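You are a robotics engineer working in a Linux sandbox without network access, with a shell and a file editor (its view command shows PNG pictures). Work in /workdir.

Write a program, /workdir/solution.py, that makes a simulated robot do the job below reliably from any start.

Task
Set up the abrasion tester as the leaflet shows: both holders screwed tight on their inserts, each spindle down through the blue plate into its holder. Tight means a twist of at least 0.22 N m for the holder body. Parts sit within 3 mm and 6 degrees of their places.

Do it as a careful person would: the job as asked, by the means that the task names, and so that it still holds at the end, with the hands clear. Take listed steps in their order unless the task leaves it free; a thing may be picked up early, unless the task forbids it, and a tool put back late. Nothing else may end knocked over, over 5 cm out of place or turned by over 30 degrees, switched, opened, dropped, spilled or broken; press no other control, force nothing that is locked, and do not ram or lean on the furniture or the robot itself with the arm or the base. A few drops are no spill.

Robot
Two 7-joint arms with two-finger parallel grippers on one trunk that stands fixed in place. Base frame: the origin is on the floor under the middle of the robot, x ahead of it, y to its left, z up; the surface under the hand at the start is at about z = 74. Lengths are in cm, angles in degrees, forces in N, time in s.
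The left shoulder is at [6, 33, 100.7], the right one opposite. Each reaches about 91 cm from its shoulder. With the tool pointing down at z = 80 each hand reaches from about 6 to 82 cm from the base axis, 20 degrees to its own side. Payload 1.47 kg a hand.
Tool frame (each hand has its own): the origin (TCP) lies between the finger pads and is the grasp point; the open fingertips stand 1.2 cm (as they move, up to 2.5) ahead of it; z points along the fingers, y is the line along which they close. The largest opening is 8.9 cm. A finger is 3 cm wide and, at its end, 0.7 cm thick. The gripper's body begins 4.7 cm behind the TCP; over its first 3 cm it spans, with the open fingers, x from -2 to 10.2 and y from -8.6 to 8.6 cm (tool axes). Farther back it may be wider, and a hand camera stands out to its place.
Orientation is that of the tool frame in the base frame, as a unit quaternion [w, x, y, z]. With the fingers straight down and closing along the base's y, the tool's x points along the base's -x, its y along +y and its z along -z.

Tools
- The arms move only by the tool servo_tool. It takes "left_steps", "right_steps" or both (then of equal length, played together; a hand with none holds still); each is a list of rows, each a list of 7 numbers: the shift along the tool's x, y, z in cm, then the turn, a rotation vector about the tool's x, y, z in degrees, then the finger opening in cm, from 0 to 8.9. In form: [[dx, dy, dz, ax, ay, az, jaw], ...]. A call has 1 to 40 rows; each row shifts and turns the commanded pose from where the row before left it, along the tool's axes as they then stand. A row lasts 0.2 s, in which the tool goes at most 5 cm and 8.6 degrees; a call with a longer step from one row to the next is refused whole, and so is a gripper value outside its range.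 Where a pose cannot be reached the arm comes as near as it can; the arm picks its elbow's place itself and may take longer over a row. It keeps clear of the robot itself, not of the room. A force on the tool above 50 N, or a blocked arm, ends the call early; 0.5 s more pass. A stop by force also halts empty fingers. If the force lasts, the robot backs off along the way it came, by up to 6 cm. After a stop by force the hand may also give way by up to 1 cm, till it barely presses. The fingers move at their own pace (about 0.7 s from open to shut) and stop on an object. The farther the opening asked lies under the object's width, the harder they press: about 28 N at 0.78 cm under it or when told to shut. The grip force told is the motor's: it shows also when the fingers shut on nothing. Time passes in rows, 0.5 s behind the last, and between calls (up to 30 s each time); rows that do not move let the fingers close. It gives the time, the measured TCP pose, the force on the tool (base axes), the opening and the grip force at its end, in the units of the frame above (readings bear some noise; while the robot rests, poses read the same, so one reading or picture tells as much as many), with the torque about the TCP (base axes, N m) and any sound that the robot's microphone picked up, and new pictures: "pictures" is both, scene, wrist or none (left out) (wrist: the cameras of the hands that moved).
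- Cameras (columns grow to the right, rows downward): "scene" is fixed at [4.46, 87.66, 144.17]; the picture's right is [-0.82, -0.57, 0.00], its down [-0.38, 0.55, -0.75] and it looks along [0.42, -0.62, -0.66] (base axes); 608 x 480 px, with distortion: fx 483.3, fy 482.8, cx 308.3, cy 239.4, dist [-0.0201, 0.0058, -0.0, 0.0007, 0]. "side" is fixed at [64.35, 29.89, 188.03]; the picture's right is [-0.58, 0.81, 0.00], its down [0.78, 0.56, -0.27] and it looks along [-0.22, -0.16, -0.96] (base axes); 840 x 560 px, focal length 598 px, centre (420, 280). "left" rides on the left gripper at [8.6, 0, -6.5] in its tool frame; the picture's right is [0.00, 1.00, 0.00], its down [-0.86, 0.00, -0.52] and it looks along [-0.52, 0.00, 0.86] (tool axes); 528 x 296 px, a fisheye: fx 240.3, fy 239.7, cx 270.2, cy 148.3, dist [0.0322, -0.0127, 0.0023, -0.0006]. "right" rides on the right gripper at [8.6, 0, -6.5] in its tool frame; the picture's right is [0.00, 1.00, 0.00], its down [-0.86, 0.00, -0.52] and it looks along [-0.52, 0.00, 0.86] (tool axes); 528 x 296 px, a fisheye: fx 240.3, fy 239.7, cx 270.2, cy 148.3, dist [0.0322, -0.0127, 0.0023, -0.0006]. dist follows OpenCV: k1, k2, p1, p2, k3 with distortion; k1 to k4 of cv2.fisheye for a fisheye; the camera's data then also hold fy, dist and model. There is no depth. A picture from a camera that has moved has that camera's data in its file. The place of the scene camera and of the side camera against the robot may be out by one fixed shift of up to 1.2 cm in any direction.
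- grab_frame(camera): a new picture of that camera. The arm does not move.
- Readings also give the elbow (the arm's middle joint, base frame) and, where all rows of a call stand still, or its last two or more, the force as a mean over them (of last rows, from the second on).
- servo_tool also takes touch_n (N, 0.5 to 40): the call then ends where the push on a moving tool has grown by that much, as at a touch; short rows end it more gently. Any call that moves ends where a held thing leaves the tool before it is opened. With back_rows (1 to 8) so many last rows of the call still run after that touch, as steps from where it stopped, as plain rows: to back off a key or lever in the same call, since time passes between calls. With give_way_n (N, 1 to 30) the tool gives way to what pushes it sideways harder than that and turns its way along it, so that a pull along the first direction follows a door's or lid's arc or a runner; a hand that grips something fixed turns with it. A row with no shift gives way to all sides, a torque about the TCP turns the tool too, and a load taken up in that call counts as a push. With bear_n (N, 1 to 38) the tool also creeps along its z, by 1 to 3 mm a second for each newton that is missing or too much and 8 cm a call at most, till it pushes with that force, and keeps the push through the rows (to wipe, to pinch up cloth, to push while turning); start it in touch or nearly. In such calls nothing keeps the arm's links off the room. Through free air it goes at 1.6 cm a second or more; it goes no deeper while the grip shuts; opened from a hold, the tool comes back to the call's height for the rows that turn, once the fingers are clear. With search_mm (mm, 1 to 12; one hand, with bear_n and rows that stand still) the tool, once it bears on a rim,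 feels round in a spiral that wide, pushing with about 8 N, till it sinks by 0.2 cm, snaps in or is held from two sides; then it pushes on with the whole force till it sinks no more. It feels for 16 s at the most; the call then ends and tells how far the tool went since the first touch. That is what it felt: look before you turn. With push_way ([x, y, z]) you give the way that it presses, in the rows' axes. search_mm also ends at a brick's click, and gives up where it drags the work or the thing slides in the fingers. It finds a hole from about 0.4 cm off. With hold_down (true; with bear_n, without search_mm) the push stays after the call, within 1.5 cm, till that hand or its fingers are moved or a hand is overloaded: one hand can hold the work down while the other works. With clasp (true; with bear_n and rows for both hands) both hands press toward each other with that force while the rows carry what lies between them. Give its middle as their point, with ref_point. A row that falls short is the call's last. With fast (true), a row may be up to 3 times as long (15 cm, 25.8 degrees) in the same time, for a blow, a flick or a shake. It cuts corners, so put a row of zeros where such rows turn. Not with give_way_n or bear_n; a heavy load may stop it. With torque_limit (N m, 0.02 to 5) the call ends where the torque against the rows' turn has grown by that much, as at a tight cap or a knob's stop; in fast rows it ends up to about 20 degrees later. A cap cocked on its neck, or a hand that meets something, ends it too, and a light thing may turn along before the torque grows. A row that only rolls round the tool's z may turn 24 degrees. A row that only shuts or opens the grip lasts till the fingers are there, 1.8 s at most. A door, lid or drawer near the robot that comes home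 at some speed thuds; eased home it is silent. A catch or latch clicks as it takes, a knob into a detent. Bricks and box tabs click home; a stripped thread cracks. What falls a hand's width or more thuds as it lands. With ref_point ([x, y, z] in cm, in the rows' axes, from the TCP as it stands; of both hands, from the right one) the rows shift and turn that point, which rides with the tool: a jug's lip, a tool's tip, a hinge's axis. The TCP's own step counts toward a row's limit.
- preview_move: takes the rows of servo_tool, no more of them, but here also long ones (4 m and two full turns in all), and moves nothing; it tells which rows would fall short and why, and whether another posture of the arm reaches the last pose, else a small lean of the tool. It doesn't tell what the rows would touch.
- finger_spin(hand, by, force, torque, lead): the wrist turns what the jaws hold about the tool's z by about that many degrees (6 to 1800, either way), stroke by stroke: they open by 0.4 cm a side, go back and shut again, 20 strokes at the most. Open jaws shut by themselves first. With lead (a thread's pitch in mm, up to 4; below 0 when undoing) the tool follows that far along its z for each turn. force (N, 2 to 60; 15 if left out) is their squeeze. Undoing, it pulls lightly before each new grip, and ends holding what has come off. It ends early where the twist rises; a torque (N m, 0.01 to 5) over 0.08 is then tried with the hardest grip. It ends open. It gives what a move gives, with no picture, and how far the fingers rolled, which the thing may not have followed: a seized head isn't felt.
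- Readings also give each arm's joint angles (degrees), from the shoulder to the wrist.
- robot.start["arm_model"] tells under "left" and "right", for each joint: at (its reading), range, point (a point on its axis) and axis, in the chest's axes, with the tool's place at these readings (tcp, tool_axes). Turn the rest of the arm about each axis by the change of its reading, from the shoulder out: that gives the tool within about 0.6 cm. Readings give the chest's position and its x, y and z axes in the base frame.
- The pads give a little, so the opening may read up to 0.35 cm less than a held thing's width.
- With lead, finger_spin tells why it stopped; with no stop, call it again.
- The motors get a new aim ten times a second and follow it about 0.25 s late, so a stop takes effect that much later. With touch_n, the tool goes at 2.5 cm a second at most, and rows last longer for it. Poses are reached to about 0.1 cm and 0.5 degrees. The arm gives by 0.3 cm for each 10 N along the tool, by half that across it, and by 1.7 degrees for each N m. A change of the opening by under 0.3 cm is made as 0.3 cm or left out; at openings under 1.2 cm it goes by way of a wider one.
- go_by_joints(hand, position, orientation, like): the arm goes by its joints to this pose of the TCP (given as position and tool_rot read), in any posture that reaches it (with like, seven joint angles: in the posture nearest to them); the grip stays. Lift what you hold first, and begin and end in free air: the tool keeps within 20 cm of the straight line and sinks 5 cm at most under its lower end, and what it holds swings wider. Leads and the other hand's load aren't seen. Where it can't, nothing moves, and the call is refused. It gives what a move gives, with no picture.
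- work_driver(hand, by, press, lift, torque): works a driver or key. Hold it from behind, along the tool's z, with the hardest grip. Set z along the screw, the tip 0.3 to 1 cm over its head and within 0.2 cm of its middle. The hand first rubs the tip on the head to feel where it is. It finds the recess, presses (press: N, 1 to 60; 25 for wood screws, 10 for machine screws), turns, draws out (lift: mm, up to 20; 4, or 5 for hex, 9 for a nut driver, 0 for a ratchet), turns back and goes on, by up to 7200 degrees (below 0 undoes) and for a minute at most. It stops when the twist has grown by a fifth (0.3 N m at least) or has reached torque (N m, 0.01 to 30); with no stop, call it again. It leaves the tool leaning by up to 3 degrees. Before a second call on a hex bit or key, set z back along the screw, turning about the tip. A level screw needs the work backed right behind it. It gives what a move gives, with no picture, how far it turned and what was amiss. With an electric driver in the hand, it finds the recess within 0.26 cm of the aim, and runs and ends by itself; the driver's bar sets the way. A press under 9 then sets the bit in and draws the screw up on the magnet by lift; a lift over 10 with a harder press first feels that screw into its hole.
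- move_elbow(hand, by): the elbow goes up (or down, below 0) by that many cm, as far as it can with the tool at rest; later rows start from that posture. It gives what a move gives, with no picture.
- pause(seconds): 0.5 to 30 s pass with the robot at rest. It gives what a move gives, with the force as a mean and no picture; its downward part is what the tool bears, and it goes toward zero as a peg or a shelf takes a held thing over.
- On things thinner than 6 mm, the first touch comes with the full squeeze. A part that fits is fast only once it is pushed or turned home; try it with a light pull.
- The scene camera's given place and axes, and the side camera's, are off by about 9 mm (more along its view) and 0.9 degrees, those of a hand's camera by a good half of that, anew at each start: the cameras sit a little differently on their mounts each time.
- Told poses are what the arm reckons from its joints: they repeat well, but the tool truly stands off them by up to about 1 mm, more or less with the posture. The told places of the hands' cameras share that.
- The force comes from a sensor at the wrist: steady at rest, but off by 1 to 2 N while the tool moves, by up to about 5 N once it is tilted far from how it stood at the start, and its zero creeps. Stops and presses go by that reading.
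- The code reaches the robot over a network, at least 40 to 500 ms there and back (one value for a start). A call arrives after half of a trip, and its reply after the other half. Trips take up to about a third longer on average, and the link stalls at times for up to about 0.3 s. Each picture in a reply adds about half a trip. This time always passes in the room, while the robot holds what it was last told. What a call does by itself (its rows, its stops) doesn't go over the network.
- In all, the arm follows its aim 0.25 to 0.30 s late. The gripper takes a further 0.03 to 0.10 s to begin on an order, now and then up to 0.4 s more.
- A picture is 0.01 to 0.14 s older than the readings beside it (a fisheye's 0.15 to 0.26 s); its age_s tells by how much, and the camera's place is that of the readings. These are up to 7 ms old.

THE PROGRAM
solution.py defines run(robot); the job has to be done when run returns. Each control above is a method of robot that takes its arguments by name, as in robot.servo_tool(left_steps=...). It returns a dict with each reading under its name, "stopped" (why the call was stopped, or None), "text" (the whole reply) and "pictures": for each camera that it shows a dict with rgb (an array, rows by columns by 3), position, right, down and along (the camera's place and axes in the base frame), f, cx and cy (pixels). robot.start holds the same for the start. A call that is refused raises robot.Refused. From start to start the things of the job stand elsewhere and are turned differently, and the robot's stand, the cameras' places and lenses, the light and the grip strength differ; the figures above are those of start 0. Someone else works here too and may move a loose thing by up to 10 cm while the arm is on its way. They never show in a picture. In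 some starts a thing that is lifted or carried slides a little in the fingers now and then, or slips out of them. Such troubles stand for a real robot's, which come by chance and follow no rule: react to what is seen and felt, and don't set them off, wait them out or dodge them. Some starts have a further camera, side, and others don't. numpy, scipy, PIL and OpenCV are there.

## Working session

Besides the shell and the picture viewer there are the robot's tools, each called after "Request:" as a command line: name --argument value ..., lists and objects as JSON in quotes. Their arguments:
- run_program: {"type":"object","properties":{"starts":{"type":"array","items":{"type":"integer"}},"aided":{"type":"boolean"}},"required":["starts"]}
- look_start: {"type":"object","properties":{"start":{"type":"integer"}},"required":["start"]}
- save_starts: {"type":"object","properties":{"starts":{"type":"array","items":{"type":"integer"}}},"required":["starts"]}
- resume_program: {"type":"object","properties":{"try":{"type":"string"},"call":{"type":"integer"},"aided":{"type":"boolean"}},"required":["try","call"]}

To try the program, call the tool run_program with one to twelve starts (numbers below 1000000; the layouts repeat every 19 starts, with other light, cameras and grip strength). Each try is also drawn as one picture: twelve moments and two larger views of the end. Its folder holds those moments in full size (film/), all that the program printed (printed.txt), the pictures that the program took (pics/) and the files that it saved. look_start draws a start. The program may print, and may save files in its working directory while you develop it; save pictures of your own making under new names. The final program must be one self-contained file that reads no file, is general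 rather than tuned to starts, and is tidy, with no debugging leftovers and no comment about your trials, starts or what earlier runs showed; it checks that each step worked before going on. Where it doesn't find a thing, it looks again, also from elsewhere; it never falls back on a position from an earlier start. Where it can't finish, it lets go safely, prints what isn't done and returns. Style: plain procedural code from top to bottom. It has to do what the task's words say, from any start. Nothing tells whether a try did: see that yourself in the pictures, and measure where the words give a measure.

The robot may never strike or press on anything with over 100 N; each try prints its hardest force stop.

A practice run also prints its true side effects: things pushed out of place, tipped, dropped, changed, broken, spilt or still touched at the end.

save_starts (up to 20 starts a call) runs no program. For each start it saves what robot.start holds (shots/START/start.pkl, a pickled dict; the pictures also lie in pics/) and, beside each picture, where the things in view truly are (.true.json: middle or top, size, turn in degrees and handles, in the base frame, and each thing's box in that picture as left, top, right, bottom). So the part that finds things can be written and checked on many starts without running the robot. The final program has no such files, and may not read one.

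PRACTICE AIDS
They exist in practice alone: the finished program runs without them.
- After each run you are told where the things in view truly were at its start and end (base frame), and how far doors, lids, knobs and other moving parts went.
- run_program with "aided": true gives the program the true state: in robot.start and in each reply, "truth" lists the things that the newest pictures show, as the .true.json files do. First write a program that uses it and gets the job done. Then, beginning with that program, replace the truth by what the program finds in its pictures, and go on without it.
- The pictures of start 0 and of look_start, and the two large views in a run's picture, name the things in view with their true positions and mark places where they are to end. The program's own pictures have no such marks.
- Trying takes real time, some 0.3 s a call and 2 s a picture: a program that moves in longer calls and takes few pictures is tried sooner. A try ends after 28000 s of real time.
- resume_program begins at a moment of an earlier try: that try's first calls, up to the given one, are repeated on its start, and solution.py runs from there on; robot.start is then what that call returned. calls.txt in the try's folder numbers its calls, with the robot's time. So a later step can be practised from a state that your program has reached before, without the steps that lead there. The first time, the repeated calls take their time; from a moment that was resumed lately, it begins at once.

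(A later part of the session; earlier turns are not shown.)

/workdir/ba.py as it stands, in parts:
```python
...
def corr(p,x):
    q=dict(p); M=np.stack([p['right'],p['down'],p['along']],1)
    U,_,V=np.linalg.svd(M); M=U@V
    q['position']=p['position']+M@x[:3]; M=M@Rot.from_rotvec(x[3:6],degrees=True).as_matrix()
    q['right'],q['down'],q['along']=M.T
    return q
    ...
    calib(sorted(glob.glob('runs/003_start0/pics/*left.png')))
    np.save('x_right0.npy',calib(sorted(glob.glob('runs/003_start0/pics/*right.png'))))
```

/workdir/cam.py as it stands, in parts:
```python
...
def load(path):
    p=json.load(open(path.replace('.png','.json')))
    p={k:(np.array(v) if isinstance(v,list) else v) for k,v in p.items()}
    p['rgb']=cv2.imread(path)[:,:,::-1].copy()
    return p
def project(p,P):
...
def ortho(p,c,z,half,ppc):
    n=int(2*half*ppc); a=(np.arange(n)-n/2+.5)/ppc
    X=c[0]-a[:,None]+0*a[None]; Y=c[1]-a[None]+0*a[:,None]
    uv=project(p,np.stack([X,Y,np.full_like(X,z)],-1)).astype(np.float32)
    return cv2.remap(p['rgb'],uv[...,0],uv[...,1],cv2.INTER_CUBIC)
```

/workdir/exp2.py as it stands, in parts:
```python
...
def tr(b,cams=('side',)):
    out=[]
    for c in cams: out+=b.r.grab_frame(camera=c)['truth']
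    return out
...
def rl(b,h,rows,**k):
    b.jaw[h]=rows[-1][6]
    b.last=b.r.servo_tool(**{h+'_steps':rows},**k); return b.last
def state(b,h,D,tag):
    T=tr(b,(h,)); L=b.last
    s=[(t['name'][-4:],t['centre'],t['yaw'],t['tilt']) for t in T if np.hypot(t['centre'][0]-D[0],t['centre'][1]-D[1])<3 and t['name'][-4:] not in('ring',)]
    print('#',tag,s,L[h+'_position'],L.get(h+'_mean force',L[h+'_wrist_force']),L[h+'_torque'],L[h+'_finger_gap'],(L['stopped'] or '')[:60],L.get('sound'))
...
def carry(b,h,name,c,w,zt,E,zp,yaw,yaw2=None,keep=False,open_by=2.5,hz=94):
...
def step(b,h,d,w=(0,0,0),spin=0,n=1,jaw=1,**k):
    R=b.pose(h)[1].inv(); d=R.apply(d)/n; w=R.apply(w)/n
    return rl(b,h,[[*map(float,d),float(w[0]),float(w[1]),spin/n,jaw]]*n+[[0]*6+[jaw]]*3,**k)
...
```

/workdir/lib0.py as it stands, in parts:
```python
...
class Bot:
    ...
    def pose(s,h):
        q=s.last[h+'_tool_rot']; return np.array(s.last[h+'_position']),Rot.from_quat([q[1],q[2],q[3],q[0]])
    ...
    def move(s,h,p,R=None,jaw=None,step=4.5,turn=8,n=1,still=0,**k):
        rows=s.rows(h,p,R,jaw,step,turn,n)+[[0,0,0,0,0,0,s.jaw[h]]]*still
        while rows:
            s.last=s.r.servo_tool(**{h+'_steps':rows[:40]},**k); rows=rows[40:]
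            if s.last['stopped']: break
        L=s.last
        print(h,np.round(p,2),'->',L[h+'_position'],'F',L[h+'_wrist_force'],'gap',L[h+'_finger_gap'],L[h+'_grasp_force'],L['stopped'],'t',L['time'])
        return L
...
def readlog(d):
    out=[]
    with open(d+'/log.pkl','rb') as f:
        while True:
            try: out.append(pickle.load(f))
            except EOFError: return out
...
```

```bash
cd /workdir; cat $(ls -d runs/* | tail -1)/out.txt | sed "s/'//g; s/, /,/g" | cut -c1-200
```

```text
right [ 44 -20 100] -> [44.04,-20.0,100.04] F [-0.3,0.0,0.0] gap 3.44 0.0 None t 242.2
right [ 44 -18 100] -> [43.99,-17.95,100.06] F [-0.1,0.4,0.3] gap 3.44 0.0 None t 246.2
right [ 42 -12 100] -> [42.04,-12.0,99.97] F [0.7,1.1,0.2] gap 7.44 0.0 None t 249.2
[51.6,2.2,-54.5,130.8,66.3,91.7,44.3]
left [40 25 98] -> [40.03,25.12,97.97] F [0.5,0.0,0.2] gap 4.0 0.0 None t 253.4
left [40.97  4.25 95.  ] -> [40.88,4.19,95.09] F [0.4,0.0,-0.4] gap 4.0 0.0 None t 257.2
left [40.97  4.25 87.  ] -> [40.97,4.31,87.01] F [0.2,0.1,0.1] gap 4.0 0.0 None t 258.9
left [40.97  4.25 87.  ] -> [41.0,4.2,87.04] F [0.4,-0.2,-0.1] gap 4.0 0.2 None t 260.3
left [40.97  4.25 84.2 ] -> [40.89,4.29,84.15] F [0.3,-0.2,-0.2] gap 4.0 0.1 None t 262.1
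left [40.97  4.25 92.  ] -> [40.99,4.18,91.95] F [0.3,-0.3,-2.3] gap 2.21 22.2 None t 265.9
left [ 44.   4. 102.] -> [44.01,4.0,102.1] F [0.5,0.0,-2.5] gap 2.21 21.7 None t 268.7
left [ 44.   4. 102.] -> [44.01,4.01,101.96] F [0.4,-0.3,-2.2] gap 2.21 21.7 None t 270.2
right [46.05 -3.64 99.13] -> [45.95,-3.63,99.07] F [0.9,0.7,0.0] gap 7.44 0.2 None t 272.0
right [44.32  2.79 96.97] -> [44.31,2.73,96.95] F [0.9,0.9,0.1] gap 7.44 0.1 None t 276.2
right [44.32  2.79 96.97] -> [44.37,2.83,97.04] F [0.6,0.7,0.0] gap 7.44 0.1 None t 278.1
# held [44.0,4.1,97.3] 89.0 1 rel -147.0 [1.2,-0.1,-2.3] [0.14,-0.08,0.03] [-0.06,0.06,0.11] 2.21 4.75 None None
# t0 [44.1,4.1,97.3] 89.0 1 rel -148.0 [0.4,-0.2,-2.6] [0.07,0.01,0.08] [-0.05,0.03,0.05] 2.21 4.75 None None
# t1 [44.1,4.1,97.3] 89.0 1 rel -148.0 [0.9,0.3,-2.8] [0.03,-0.01,0.04] [-0.03,0.03,0.08] 2.16 4.75 None None
# t2 [44.1,4.1,97.3] 89.0 1 rel -149.0 [0.4,0.0,-2.9] [0.07,0.01,0.04] [-0.05,0.04,0.09] 2.16 4.75 None None
# t3 [44.0,4.1,97.3] 89.0 1 rel -148.0 [0.0,-0.1,-1.5] [-0.01,0.03,0.01] [-0.05,0.04,0.12] 2.16 4.75 None None
# t4 [44.0,4.1,97.3] 89.0 1 rel -148.0 [2.0,0.7,-2.3] [0.02,0.06,-0.02] [-0.01,-0.08,0.1] 2.11 4.75 None None
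# t5 [44.0,4.1,97.3] 89.0 1 rel -148.0 [1.0,-0.2,-2.3] [0.05,0.02,-0.04] [-0.07,-0.01,0.13] 2.08 4.75 None None
# t6 [44.0,4.1,97.3] 89.0 1 rel -148.0 [0.3,0.2,-1.6] [-0.01,0.08,-0.01] [-0.08,-0.07,0.08] 2.04 4.75 None None
# t7 [44.1,4.1,97.3] 89.0 1 rel -150.0 [-0.1,0.0,-2.0] [0.03,-0.01,0.07] [-0.05,0.04,0.01] 2.04 4.75 None None
# t8 [44.1,4.1,97.3] 89.0 1 rel -153.0 [1.1,0.4,-2.3] [0.0,0.07,0.17] [-0.03,-0.03,-0.05] 2.04 4.75 None None
# t9 [44.1,4.1,97.3] 89.0 1 rel -156.0 [0.2,0.6,-2.3] [-0.05,-0.02,0.09] [-0.01,0.04,0.0] 2.04 4.75 None None
# t10 [44.1,4.1,97.3] 88.0 1 rel -158.0 [0.9,0.4,-2.0] [0.0,-0.03,0.14] [-0.02,0.05,-0.04] 2.04 4.75 None None
# t11 [44.1,4.1,97.3] 88.0 1 rel -160.0 [1.3,0.2,-2.0] [0.02,-0.03,0.23] [-0.04,0.04,-0.12] 2.04 4.75 None None
# t12 [44.0,4.1,97.3] 88.0 1 rel -162.0 [2.8,0.4,-3.1] [0.03,-0.04,0.28] [-0.02,0.0,-0.14] 2.08 4.75 None None
# t13 [44.1,4.1,97.3] 88.0 1 rel -162.0 [1.0,-0.1,-2.2] [0.05,0.08,0.29] [-0.1,-0.07,-0.19] 2.08 4.75 None None
# t14 [44.1,4.1,97.3] 88.0 1 rel -162.0 [0.7,0.2,-1.9] [-0.01,-0.05,0.17] [-0.03,0.06,-0.07] 2.11 4.75 None None
# t15 [44.1,4.1,97.2] 88.0 0 rel -163.0 [-0.6,-0.1,-0.5] [0.06,0.04,0.17] [-0.11,-0.02,-0.08] 2.16 4.75 None None
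# t16 [44.0,4.1,97.2] 88.0 1 rel -163.0 [1.7,0.4,-1.2] [0.02,-0.04,0.2] [-0.07,-0.01,-0.1] 2.16 4.75 None None
# t17 [44.1,4.1,97.2] 88.0 1 rel -163.0 [0.2,-0.6,-0.5] [0.11,0.14,0.17] [-0.17,-0.1,-0.07] 2.21 4.75 None None
# t18 [44.1,4.1,97.3] 88.0 1 rel -163.0 [0.5,-0.4,-2.0] [0.02,-0.01,0.15] [-0.05,0.04,-0.04] 2.21 4.75 None None
# t19 [44.1,4.1,97.2] 88.0 1 rel -163.0 [0.3,0.4,-0.3] [-0.03,0.09,0.09] [-0.07,0.01,-0.02] 2.21 4.75 None None
# t20 [44.1,4.1,97.2] 88.0 1 rel -163.0 [-0.4,0.0,-0.3] [-0.01,-0.01,0.07] [-0.05,0.07,0.04] 2.21 4.75 None None
# t21 [44.1,4.1,97.2] 89.0 1 rel -164.0 [-0.3,0.1,-0.1] [0.0,-0.03,0.03] [-0.05,0.05,0.06] 2.21 4.75 None None
# b0 [44.0,4.1,97.2] 89.0 1 rel -163.0 [0.5,-0.3,-1.1] [0.01,-0.02,-0.14] [-0.07,0.03,0.24] 2.21 4.75 None None
# b1 [44.0,4.1,97.2] 89.0 1 rel -163.0 [0.5,-0.4,-0.5] [0.02,-0.06,-0.13] [-0.08,0.07,0.24] 2.21 4.75 None None
# b2 [44.0,4.1,97.2] 89.0 0 rel -163.0 [0.5,-0.2,0.1] [0.07,0.1,-0.12] [-0.17,-0.07,0.21] 2.21 4.75 None None
# b3 [44.0,4.1,97.2] 89.0 0 rel -163.0 [0.2,-0.2,0.1] [0.06,0.07,-0.1] [-0.13,-0.05,0.19] 2.21 4.75 None None
# b4 [44.0,4.1,97.2] 89.0 0 rel -163.0 [0.5,-0.2,0.4] [0.08,0.08,-0.08] [-0.17,-0.06,0.14] 2.16 4.75 None None
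# b5 [44.0,4.1,97.2] 89.0 0 rel -163.0 [0.2,-0.2,0.3] [0.01,-0.04,-0.05] [-0.08,0.06,0.14] 2.16 4.75 None None
```

```bash
cd /workdir; cat > solution.py <<'EOF'
import sys,os
sys.path.insert(0,'/workdir')
from exp2 import *
def run(robot):
    sys.stdout=open('out.txt','w',buffering=1)
    b=Bot(Rec(robot)); h='right'
    E=np.array([40.97,4.25])
    rl(b,h,[[0]*6+[3.4]]*2+[[0,0,-3,0,0,0,3.4]]*5)
    b.move(h,[44,-20,100],rot(-140)); b.move(h,[44,-18,100],rot(-255)); b.move(h,[42,-12,100],rot(-255,72),jaw=7.5)
    h='left'
    b.move(h,[40,25,98],rot(120),jaw=6); b.move(h,[*E,95],rot(230))
    for i in range(2): b.move(h,[*E,87],rot(230),still=2)
    b.move(h,[*E,82.85],rot(230),step=1,still=2)
    rl(b,h,[[0]*6+[3]]*5)
    b.move(h,[*E,92],rot(230),step=2)
    P=np.array([44,4,102.])
    for i in range(2): b.move(h,P,rot(230),still=2)
    c=P-[0,0,3.35]; R=rot(-255,76)
    q=c-R.apply([-1.1,0,tip(4.8)-1.0])
    b.move('right',q-R.apply([0,0,7]),R,still=2)
    b.move('right',q,R,step=1,still=2,touch_n=5)
    b.move('right',q,R,step=1,still=4)
    rl(b,'right',[[0]*6+[3.8]]*7,pictures='both')
    def s(tag):
        L=b.last; T=tr(b,('side',)); g=lambda n:[t for t in T if n in t['name'] and t['centre'][2]>85]
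        if not(g('cup') and g('body')): T=tr(b,('right',))
        c,o=g('cup')[0],g('body')[0]
        R=b.pose('left')[1].apply([-1,0,0])
        print('#',tag,c['yaw'],c['tilt'],'rel',(o['yaw']-c['yaw']+180)%360-180,'tool',np.degrees(np.arctan2(R[1],R[0])).round(1),L['left_wrist_force'],L['left_torque'][2],L['right_torque'][2],L['left_finger_gap'],L['right_finger_gap'],(L['stopped'] or '')[:50],L.get('sound'))
    s('held')
    for lim in (.1,.15,.2,.25,.3,.35,.4,.5,.6):
        b.last=b.r.pause(seconds=2); s('rest')
        rl(b,'left',[[0,0,0,0,0,.5,3]]*40,torque_limit=lim); s('lim %.2f'%lim)
        if not b.last['stopped']: break
        rl(b,'left',[[0,0,0,0,0,-.3,3]]+[[0]*6+[3]]*2)
    for i in range(8):
        step(b,'left',[0,0,0],spin=2,jaw=3); s('t%d'%i)
EOF
```

```text
(no output)
```

Request:
resume_program --try "runs/015_start8" --call 117 --aided true

```text
start 8: the program ran to its end; ended at 381 s after 78 calls; force stops 0; side effects: abr body0 is still touched; abr cup1 is still touched; picture: runs/020_start8/film.png
truly, at the start (base frame, cm): abrasion tester base middle [43.0, 12.0, 79.4], turned -90.0 degrees; guide plate middle [62.2, 48.9, 75.6], turned 179.0 degrees; steel ball middle [62.0, 8.2, 74.9], turned 44.0 degrees; steel ball middle [27.6, -17.0, 74.9], turned -174.0 degrees; steel ball middle [46.7, -20.9, 74.9], turned -89.0 degrees; clamp ring middle [35.1, 41.0, 74.7], turned 85.0 degrees; specimen cup middle [28.3, 22.7, 74.7], turned 94.0 degrees; pressing insert middle [28.6, 3.4, 74.9], turned -34.0 degrees; spindle middle [58.5, -23.2, 79.4], turned -90.0 degrees; loading weight middle [37.2, -9.9, 75.3], turned -66.0 degrees; clamp ring middle [37.3, 60.0, 74.7], turned 152.0 degrees; specimen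 cup middle [58.7, 0.2, 74.7], turned 129.0 degrees; pressing insert middle [40.4, -21.8, 74.9], turned 93.0 degrees; spindle middle [58.5, -27.8, 79.4], turned -90.0 degrees; loading weight middle [33.6, -17.9, 75.3], turned 170.0 degrees; holder body middle [48.1, -29.6, 75.6], turned -24.0 degrees
truly, at the end (base frame, cm): abrasion tester base middle [43.0, 12.0, 79.4], turned -90.0 degrees; guide plate middle [62.2, 48.9, 75.6], turned 179.0 degrees; steel ball middle [62.0, 8.2, 74.9], turned 44.0 degrees; steel ball middle [27.6, -17.0, 74.9], turned -174.0 degrees; steel ball middle [46.7, -20.9, 74.9], turned -89.0 degrees; clamp ring middle [40.9, 4.2, 78.1], turned 85.0 degrees; specimen cup middle [28.3, 22.7, 74.7], turned 94.0 degrees; pressing insert middle [28.6, 3.4, 74.9], turned -34.0 degrees; spindle middle [58.5, -23.2, 79.4], turned -90.0 degrees; loading weight middle [37.2, -9.9, 75.3], turned -66.0 degrees; clamp ring middle [41.0, 19.9, 78.1], turned 152.0 degrees; specimen cup middle [44.2, 4.1, 98.7], turned -11.0 degrees; spindle middle [58.5, -27.8, 79.4], turned -90.0 degrees; loading weight middle [33.6, -17.9, 75.3], turned 170.0 degrees; holder body middle [44.2, 4.1, 100.5], turned 180.0 degrees; holder body middle [68.1, -26.1, 75.6], turned 96.0 degrees
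```

```bash
cd /workdir; cat $(ls -d runs/* | tail -1)/out.txt | tail -32 | sed "s/'//g; s/, /,/g" | cut -c1-200
```

```text
left [ 44.   4. 102.] -> [44.0,3.97,101.95] F [0.4,-0.3,-2.2] gap 4.28 21.9 None t 268.3
left [ 44.   4. 102.] -> [43.99,3.97,102.07] F [0.4,-0.4,-2.5] gap 4.28 22.0 None t 269.7
right [46.15 -4.02 99.59] -> [46.2,-4.16,99.65] F [0.8,0.5,0.2] gap 7.44 0.0 None t 272.3
right [44.39  2.54 97.89] -> [44.36,2.55,97.94] F [0.7,0.8,0.1] gap 7.44 0.0 None t 276.4
right [44.39  2.54 97.89] -> [44.35,2.51,97.82] F [0.6,0.6,0.0] gap 7.44 0.1 None t 278.2
# held 29.0 0 rel -147.0 tool -129.9 [-0.1,-0.2,-2.0] 0.04 0.05 4.28 4.75  None
# rest 29.0 0 rel -147.0 tool -129.9 [0.4,0.1,-2.7] -0.02 0.11 4.28 4.75  None
# lim 0.10 29.0 0 rel -149.0 tool -134.6 [0.1,0.1,-1.5] -0.05 0.14 4.24 4.75 stopped in row 11 (left hand): the torque grew by  None
# rest 29.0 0 rel -149.0 tool -133.9 [0.5,-0.4,-3.5] -0.08 0.19 4.24 4.75  None
# lim 0.15 28.0 0 rel -151.0 tool -137.2 [0.1,-0.1,-3.0] 0.05 0.05 4.24 4.75 stopped in row 7 (left hand): the torque grew by t None
# rest 28.0 0 rel -151.0 tool -136.8 [0.1,-0.3,-3.3] -0.09 0.18 4.24 4.75  None
# lim 0.20 26.0 0 rel -155.0 tool -143.2 [0.5,-0.1,-3.1] 0.1 0.0 4.24 4.75 stopped in row 13 (left hand): the torque grew by  None
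# rest 26.0 0 rel -154.0 tool -142.7 [0.0,-0.5,-3.4] -0.08 0.21 4.24 4.75  None
# lim 0.25 25.0 0 rel -157.0 tool -146.6 [0.6,-0.3,-3.3] 0.14 -0.02 4.24 4.75 stopped in row 9 (left hand): the torque grew by t None
# rest 25.0 0 rel -157.0 tool -146.0 [0.2,-0.6,-3.0] -0.07 0.19 4.24 4.75  None
# lim 0.30 25.0 0 rel -160.0 tool -149.7 [0.2,-0.5,-2.7] 0.07 0.04 4.24 4.75 stopped in row 8 (left hand): the torque grew by t None
# rest 25.0 0 rel -160.0 tool -149.1 [-0.2,-0.1,-2.2] -0.09 0.18 4.24 4.75  None
# lim 0.35 24.0 0 rel -161.0 tool -152.2 [0.2,-0.2,-2.7] 0.11 -0.01 4.24 4.75 stopped in row 7 (left hand): the torque grew by t None
# rest 24.0 0 rel -161.0 tool -151.5 [-0.1,-0.5,-3.3] -0.14 0.27 4.24 4.75  None
# lim 0.40 22.0 0 rel -163.0 tool -155.8 [0.2,0.3,-2.4] 0.06 0.06 4.24 4.72 stopped in row 10 (left hand): the torque grew by  None
# rest 23.0 0 rel -163.0 tool -155.0 [0.2,-0.1,-2.7] -0.04 0.18 4.24 4.72  None
# lim 0.50 20.0 0 rel -165.0 tool -160.5 [-0.2,0.2,-2.8] 0.02 0.06 4.24 4.72 stopped in row 12 (left hand): the torque grew by  None
# rest 21.0 0 rel -166.0 tool -159.7 [0.4,-0.3,-3.0] -0.26 0.39 4.24 4.72  None
# lim 0.60 4.0 0 rel -168.0 tool -179.7 [-0.1,-0.6,-2.2] 0.13 0.01 4.24 4.72  None
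# t0 2.0 0 rel -168.0 tool 178.6 [-0.2,0.3,-1.7] 0.22 -0.13 4.24 4.72  None
# t1 0.0 0 rel -168.0 tool 176.4 [1.6,0.3,-2.6] 0.32 -0.19 4.24 4.72  None
# t2 -2.0 0 rel -168.0 tool 174.5 [1.0,-1.1,-3.0] 0.42 -0.29 4.24 4.75  None
# t3 -4.0 0 rel -168.0 tool 172.4 [0.3,-1.1,-1.8] 0.35 -0.26 4.24 4.75  None
# t4 -5.0 0 rel -169.0 tool 170.4 [0.9,-1.5,-1.8] 0.29 -0.21 4.24 4.75  None
# t5 -7.0 0 rel -169.0 tool 168.1 [0.5,-1.1,-1.9] 0.31 -0.2 4.24 4.75  None
# t6 -9.0 0 rel -169.0 tool 166.4 [-0.3,-0.7,-2.6] 0.27 -0.16 4.24 4.75  None
# t7 -11.0 0 rel -169.0 tool 164.3 [0.0,-0.7,-2.0] 0.24 -0.18 4.24 4.75  None
```

```bash
cd /workdir; python - <<'EOF'
from ba import *
x=np.load('x_right0.npy'); print(x)
ims=[]
for n,box in (('048',(200,70,360,200)),('050',(200,50,360,240))):
    p=corr(load(f'runs/003_start0/pics/{n}_right.png'),x); sc=4
    im=cv2.resize(p['rgb'],None,fx=sc,fy=sc,interpolation=cv2.INTER_CUBIC)
    for z in range(74,86):
        u=(project(p,[68.5,-22.3+1.6,z])+.5)*sc-.5; cv2.circle(im,tuple(u.round().astype(int)),2,(255,255,0),-1); cv2.putText(im,str(z),tuple(u.round().astype(int)+[4,4]),0,.4,(255,255,0))
    im=im[box[1]*sc:box[3]*sc,box[0]*sc:box[2]*sc]; ims.append(cv2.copyMakeBorder(im,0,760-im.shape[0],0,0,0))
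cv2.imwrite('v/a.png',np.hstack(ims)[:,:,::-1])
EOF
python -c "
from lib0 import *
import json
for r in readlog('runs/019_start8')[-3:]:
  for t in r[2].get('truth') or []:
    if 'stand' in t['name'] or 'leaf' in t['name']: print(t)
"
```

```text
[ 0.16120552  0.07394893 -0.60828004  0.13620787  0.41479566 -0.054064  ]
{'name': 'spindle stand', 'centre': [58.5, -19.2, 75.8], 'size': [22.4, 5.6, 3.6], 'yaw': -90.0, 'tilt': 0, 'foot_top_z': [74.0, 77.6]}
{'name': 'spindle stand', 'centre': [58.5, -19.2, 75.8], 'size': [22.4, 5.6, 3.6], 'yaw': -90.0, 'tilt': 0, 'foot_top_z': [74.0, 77.6]}
{'name': 'spindle stand', 'centre': [58.5, -19.2, 75.8], 'size': [22.4, 5.6, 3.6], 'yaw': -90.0, 'tilt': 0, 'foot_top_z': [74.0, 77.6]}
```

View /workdir/v/a.png

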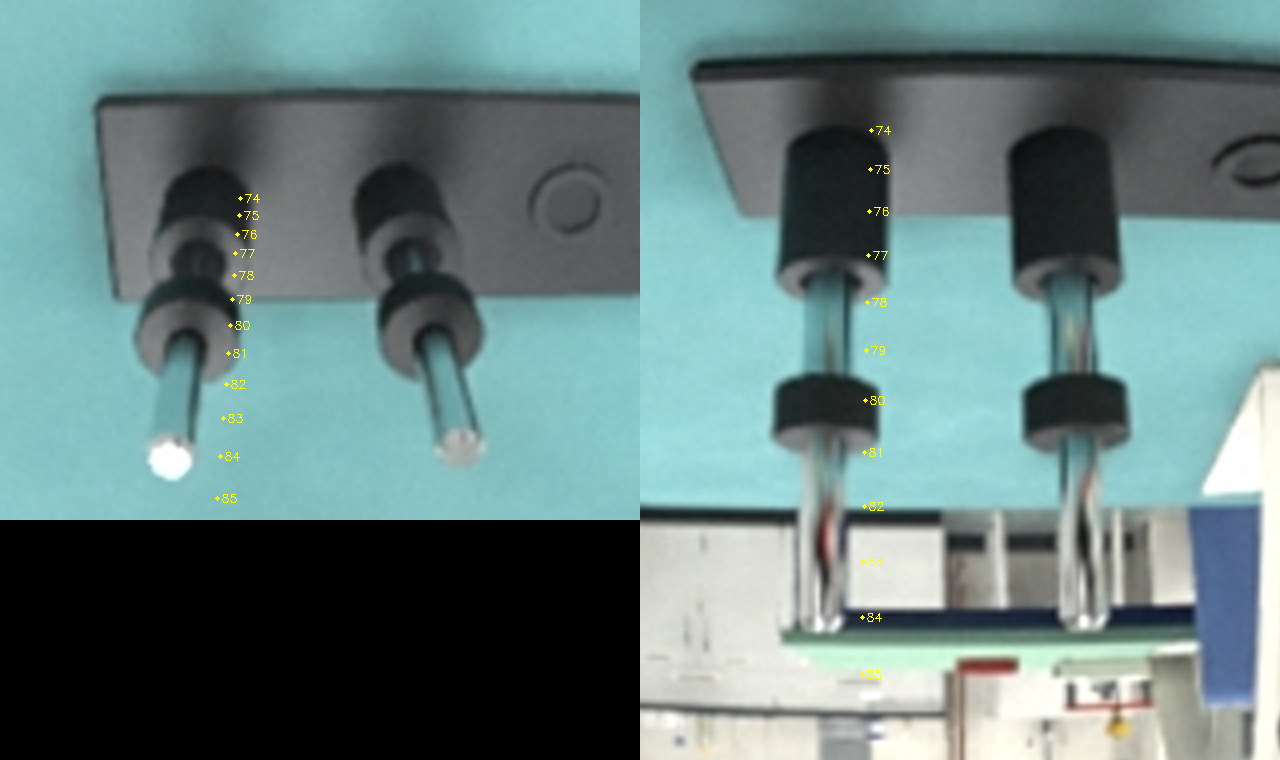

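```bash
cd /workdir; python -c "
import pickle
print({k:round(float(v),3) for k,v in pickle.load(open('th8.pkl','rb')).items()})"
cat > solution.py <<'EOF'
import sys,os
sys.path.insert(0,'/workdir')
from exp2 import *
def run(robot):
    sys.stdout=open('out.txt','w',buffering=1)
    b=Bot(Rec(robot)); h='right'
    W=lambda x,y:np.array([43+y,12-x])
    b.move(h,[41,4,95],rot(-60))
    carry(b,h,'ball',(27.6,-17),1.9,74.65,W(11.2,5.56),82.3,-60)
    carry(b,h,'ball',(46.7,-20.9),1.9,74.65,W(0,-4.1),82.3,-60)
    b.move(h,[40,-25,98],rot(-100))
    h='left'; b.move(h,[45,30,98],rot(90))
    carry(b,h,'ball',(62,8.2),1.9,74.65,W(-11.2,5.56),82.3,90)
    b.move(h,[55,40,95],rot(180))
    carry(b,h,'plate',(62.2,48.9),1.7,75.0,W(0,.8),84.2,179,270,keep=True,hz=95)
    rl(b,h,[[0]*6+[3]]*4); b.move(h,[*W(0,.8),98],rot(270),pictures='wrist'); state(b,h,W(0,.8),'plate')
    b.move(h,[40,45,100],rot(200))
    h='right'
    E=W(7.8,-2.1)
    b.move(h,[58.5,-23.2,98],rot(-90),jaw=3)
    for i in range(2): b.move(h,[58.5,-23.2,89],rot(-90),still=2,pictures='wrist')
    b.move(h,[58.5,-23.2,81.3+2.5],rot(-90),step=1,still=2)
    rl(b,h,[[0]*6+[0]]*5)
    b.move(h,[58.5,-23.2,89],rot(-90),step=1)
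    b.move(h,[58.5,-23.2,99],rot(-90),pictures='wrist')
    b.move(h,[*E,99],rot(-90),still=2)
    for i in range(2): b.move(h,[*E,96.5],rot(-90),still=2,pictures='wrist')
    state(b,h,E,'over')
    b.move(h,[*E,89],rot(-90),step=.3,touch_n=4,pictures='wrist'); state(b,h,E,'in')
    rl(b,h,[[0]*6+[2.5]]*4); b.move(h,[*E,99],rot(-90),pictures='wrist'); state(b,h,E,'left')
    carry(b,h,'weight',(37.2,-9.9),5,74.9,E,91.9,-90,keep=True,hz=99)
    b.move(h,[*E,88],rot(-90),step=.3,touch_n=4,pictures='wrist'); state(b,h,E,'on')
    rl(b,h,[[0]*6+[6.5]]*4); b.move(h,[*E,101],rot(-90),pictures='wrist'); state(b,h,E,'left')
EOF
```

```text
{'x': 43.132, 'y': 12.021, 'yaw': -89.967, 'dx': 7.769, 'dy': -2.1, 'dz': 78.816, 'dr': 4.94, 'c0': -0.474, 'c1': 0.168, 'c2': 1.089, 'c3': 0.412, 'c4': 0.102, 'c5': -0.287, 'bx': 11.189, 'by': 5.554, 'by2': -4.092, 'bz': 82.406, 'br': 1.246, 'rx': 5.481, 'ro': 0.697, 'ry': 5.876, 'ry2': 4.578, 'rz': 83.046, 'rr': 1.476, 'sx': 14.767, 'sy': 8.276, 'so': -0.097, 'sz': 77.413, 'sr': 0.307, 'px': 62.269, 'py': 48.87, 'pyaw': 179.202, 'pz': 74.437, 'a': 12.77, 'b': 6.6, 'c': 3.604, 'd': 9.962, 'e': -4.999, 'f': 1.786, 'g': -6.594, 'slx': 5.47, 'sly': 5.039, 'sly2': 3.814, 'sll': 1.121, 'slr': 0.615, 'ux': 7.761, 'uy': -2.891, 'uz': 76.568, 'ur': 1.181}
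```

Request:
resume_program --try "runs/015_start8" --call 153 --aided true

```text
start 8: the program ran to its end; ended at 465 s after 108 calls; force stops 0; side effects: none; picture: runs/021_start8/film.png
truly, at the start (base frame, cm): abrasion tester base middle [43.0, 12.0, 79.4], turned -90.0 degrees; guide plate middle [62.2, 48.9, 75.6], turned 179.0 degrees; steel ball middle [62.0, 8.2, 74.9], turned 44.0 degrees; steel ball middle [27.6, -17.0, 74.9], turned -174.0 degrees; steel ball middle [46.7, -20.9, 74.9], turned -89.0 degrees; clamp ring middle [35.1, 41.0, 74.7], turned 85.0 degrees; specimen cup middle [28.3, 22.7, 74.7], turned 94.0 degrees; pressing insert middle [28.6, 3.4, 74.9], turned -34.0 degrees; spindle middle [58.5, -23.2, 79.4], turned -90.0 degrees; loading weight middle [37.2, -9.9, 75.3], turned -66.0 degrees; clamp ring middle [37.3, 60.0, 74.7], turned 152.0 degrees; specimen cup middle [58.7, 0.2, 74.7], turned 129.0 degrees; pressing insert middle [40.4, -21.8, 74.9], turned 93.0 degrees; spindle middle [58.5, -27.8, 79.4], turned -90.0 degrees; loading weight middle [33.6, -17.9, 75.3], turned 170.0 degrees; holder body middle [48.1, -29.6, 75.6], turned -24.0 degrees
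truly, at the end (base frame, cm): abrasion tester base middle [43.0, 12.0, 79.4], turned -90.0 degrees; guide plate middle [43.9, 12.0, 85.2], turned -90.0 degrees; steel ball middle [48.7, 23.1, 82.6], turned 39.0 degrees; steel ball middle [39.1, 11.9, 82.6], turned -90.0 degrees; clamp ring middle [40.9, 4.2, 78.1], turned 85.0 degrees; specimen cup middle [28.3, 22.7, 74.7], turned 94.0 degrees; pressing insert middle [28.6, 3.4, 74.9], turned -34.0 degrees; spindle middle [41.0, 4.2, 86.5], turned -90.0 degrees; loading weight middle [41.0, 4.1, 89.2], turned -66.0 degrees; clamp ring middle [41.0, 19.9, 78.1], turned 152.0 degrees; spindle middle [58.5, -27.8, 79.4], turned -90.0 degrees; loading weight middle [33.6, -17.9, 75.3], turned 170.0 degrees; holder body middle [68.1, -26.1, 75.6], turned 96.0 degrees; spindle stand middle [58.5, -19.2, 75.8], turned -90.0 degrees; leaflet middle [78.2, 12.0, 87.3], turned -94.0 degrees
```

```bash
cd /workdir; grep '^#' $(ls -d runs/* | tail -1)/out.txt | sed "s/'//g; s/, /,/g" | cut -c1-300
```

```text
# ball over [(ball,[48.6,0.9,83.6],-174.0,1)] [48.54,0.82,85.82] [-0.21,0.54,-0.52] [-0.09,-0.02,-0.01] 1.88  None
# ball down [(ball,[48.7,0.8,82.7],-174.0,1)] [48.65,0.81,84.91] [-0.3,0.5,0.5] [-0.07,-0.04,-0.01] 1.88 stopped in row 8 (right hand): the force on the tool changed None
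# ball left [(ball,[48.7,0.8,82.6],-174.0,1)] [48.45,0.74,93.99] [-0.5,0.4,-0.3] [-0.05,-0.06,-0.01] 2.88  None
# ball over [(ball,[38.9,12.1,83.6],-88.0,1)] [38.92,12.01,85.81] [-0.32,0.57,-0.18] [-0.09,-0.05,-0.01] 1.88  None
# ball down [(ball,[38.9,12.1,82.7],-89.0,1)] [38.89,12.07,84.91] [-0.1,0.6,0.6] [-0.05,-0.06,-0.01] 1.88 stopped in row 7 (right hand): the force on the tool changed None
# ball left [(ball,[39.1,11.9,82.6],-92.0,22)] [38.77,11.97,93.92] [-0.3,0.8,0.4] [-0.11,-0.06,-0.02] 2.88  None
# ball over [(ball,[48.6,23.1,83.6],43.0,0)] [48.53,23.17,85.78] [0.21,-0.31,-0.03] [0.03,0.0,-0.02] 1.88  None
# ball down [(ball,[48.6,23.1,82.7],43.0,1)] [48.55,23.13,84.92] [0.0,-0.1,0.3] [0.03,0.02,-0.01] 1.88 stopped in row 7 (left hand): the force on the tool changed  None
# ball left [(ball,[48.6,23.1,82.6],43.0,1)] [48.59,23.15,93.99] [0.2,-0.6,0.0] [0.1,-0.01,-0.01] 2.83  None
# plate over [(base,[43.0,12.0,79.4],-90.0,0),(late,[43.9,12.0,85.8],-90.0,0)] [43.83,12.03,87.72] [0.16,-0.37,-4.41] [0.05,0.01,0.0] 1.6  None
# plate down [(base,[43.0,12.0,79.4],-90.0,0),(late,[43.9,12.0,85.2],-90.0,0)] [43.87,12.05,87.09] [0.2,-0.6,-2.7] [0.15,0.0,-0.01] 1.6 stopped in row 6 (left hand): the force on the tool changed  None
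# plate [(base,[43.0,12.0,79.4],-90.0,0),(late,[43.9,12.0,85.2],-90.0,0)] [43.82,11.99,97.99] [0.0,-0.4,-0.2] [0.06,-0.02,-0.02] 2.95  None
# over [(ndle,[41.0,4.2,92.1],-90.0,0),( cup,[41.1,4.3,79.5],-26.0,0),(body,[41.1,4.3,81.2],-177.0,0)] [40.95,4.26,96.47] [-0.72,0.67,-0.4] [-0.09,-0.14,0.0] 0.79  None
# in [(ndle,[41.0,4.2,86.5],-90.0,1),( cup,[41.0,4.2,79.5],-26.0,0),(body,[41.0,4.2,81.2],-177.0,0)] [40.96,4.23,90.87] [0.2,1.9,0.1] [-0.07,-0.13,0.0] 0.79 stopped in row 21 (right hand): the force on the tool change None
# left [(ndle,[40.9,4.2,86.5],-90.0,1),( cup,[41.0,4.2,79.5],-26.0,0),(body,[41.0,4.2,81.2],-177.0,0)] [40.89,4.16,99.01] [0.2,0.3,-0.5] [-0.07,-0.01,0.0] 2.48  None
# weight over [(ndle,[40.9,4.2,86.5],-90.0,1),(ight,[41.0,4.2,93.4],-66.0,0),( cup,[41.0,4.2,79.5],-26.0,0),(body,[41.0,4.2,81.2],-177.0,0)] [40.93,4.26,95.2] [-0.43,0.45,-3.74] [-0.05,-0.07,0.0] 4.96  None
# weight down [(ndle,[41.0,4.1,86.5],-90.0,1),(ight,[41.0,4.1,91.3],-66.0,0),( cup,[41.0,4.2,79.5],-26.0,0),(body,[41.0,4.2,81.2],-177.0,0)] [40.97,4.14,93.12] [-0.5,0.7,-3.9] [-0.08,-0.09,0.01] 4.96  None
# on [(ndle,[41.0,4.2,86.5],-90.0,1),(ight,[41.0,4.1,89.3],-66.0,0),( cup,[41.0,4.2,79.5],-26.0,0),(body,[41.0,4.2,81.2],-177.0,0)] [40.99,4.17,91.06] [-0.6,0.8,-2.2] [-0.07,-0.06,0.0] 4.96 stopped in row 10 (right hand): the force on the tool change None
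# left [(ndle,[41.0,4.2,86.5],-90.0,1),(ight,[41.0,4.1,89.2],-66.0,1),( cup,[41.0,4.2,79.5],-26.0,0),(body,[41.0,4.2,81.2],-177.0,0)] [40.85,4.07,100.96] [-0.1,0.6,0.0] [-0.12,-0.05,-0.01] 6.43  None
```

```bash
cd /workdir; python - <<'EOF'
from cam import *
ims=[]
for s in range(19):
    p=load(f'shots/{s}/pics/000_side.png'); ppc=2.3
    im=ortho(p,(60,12),74,70,ppc)[40:-45]
    for x in (20,40,60,80,100):
        r=int((130-x)*ppc)-40; cv2.line(im,(0,r),(8,r),(255,255,0),1); cv2.putText(im,str(x),(9,r+4),0,.3,(255,255,0))
    for y in (-40,0,40):
        c=int((82-y)*ppc); cv2.line(im,(c,0),(c,8),(255,255,0),1)
    cv2.putText(im,str(s),(290,15),0,.5,(0,255,255),2); ims.append(im)
ims.append(ims[0]*0)
cv2.imwrite('v/a.png',np.vstack([np.hstack(ims[i:i+5]) for i in range(0,20,5)])[:,:,::-1])
EOF
```

```text
(no output)
```

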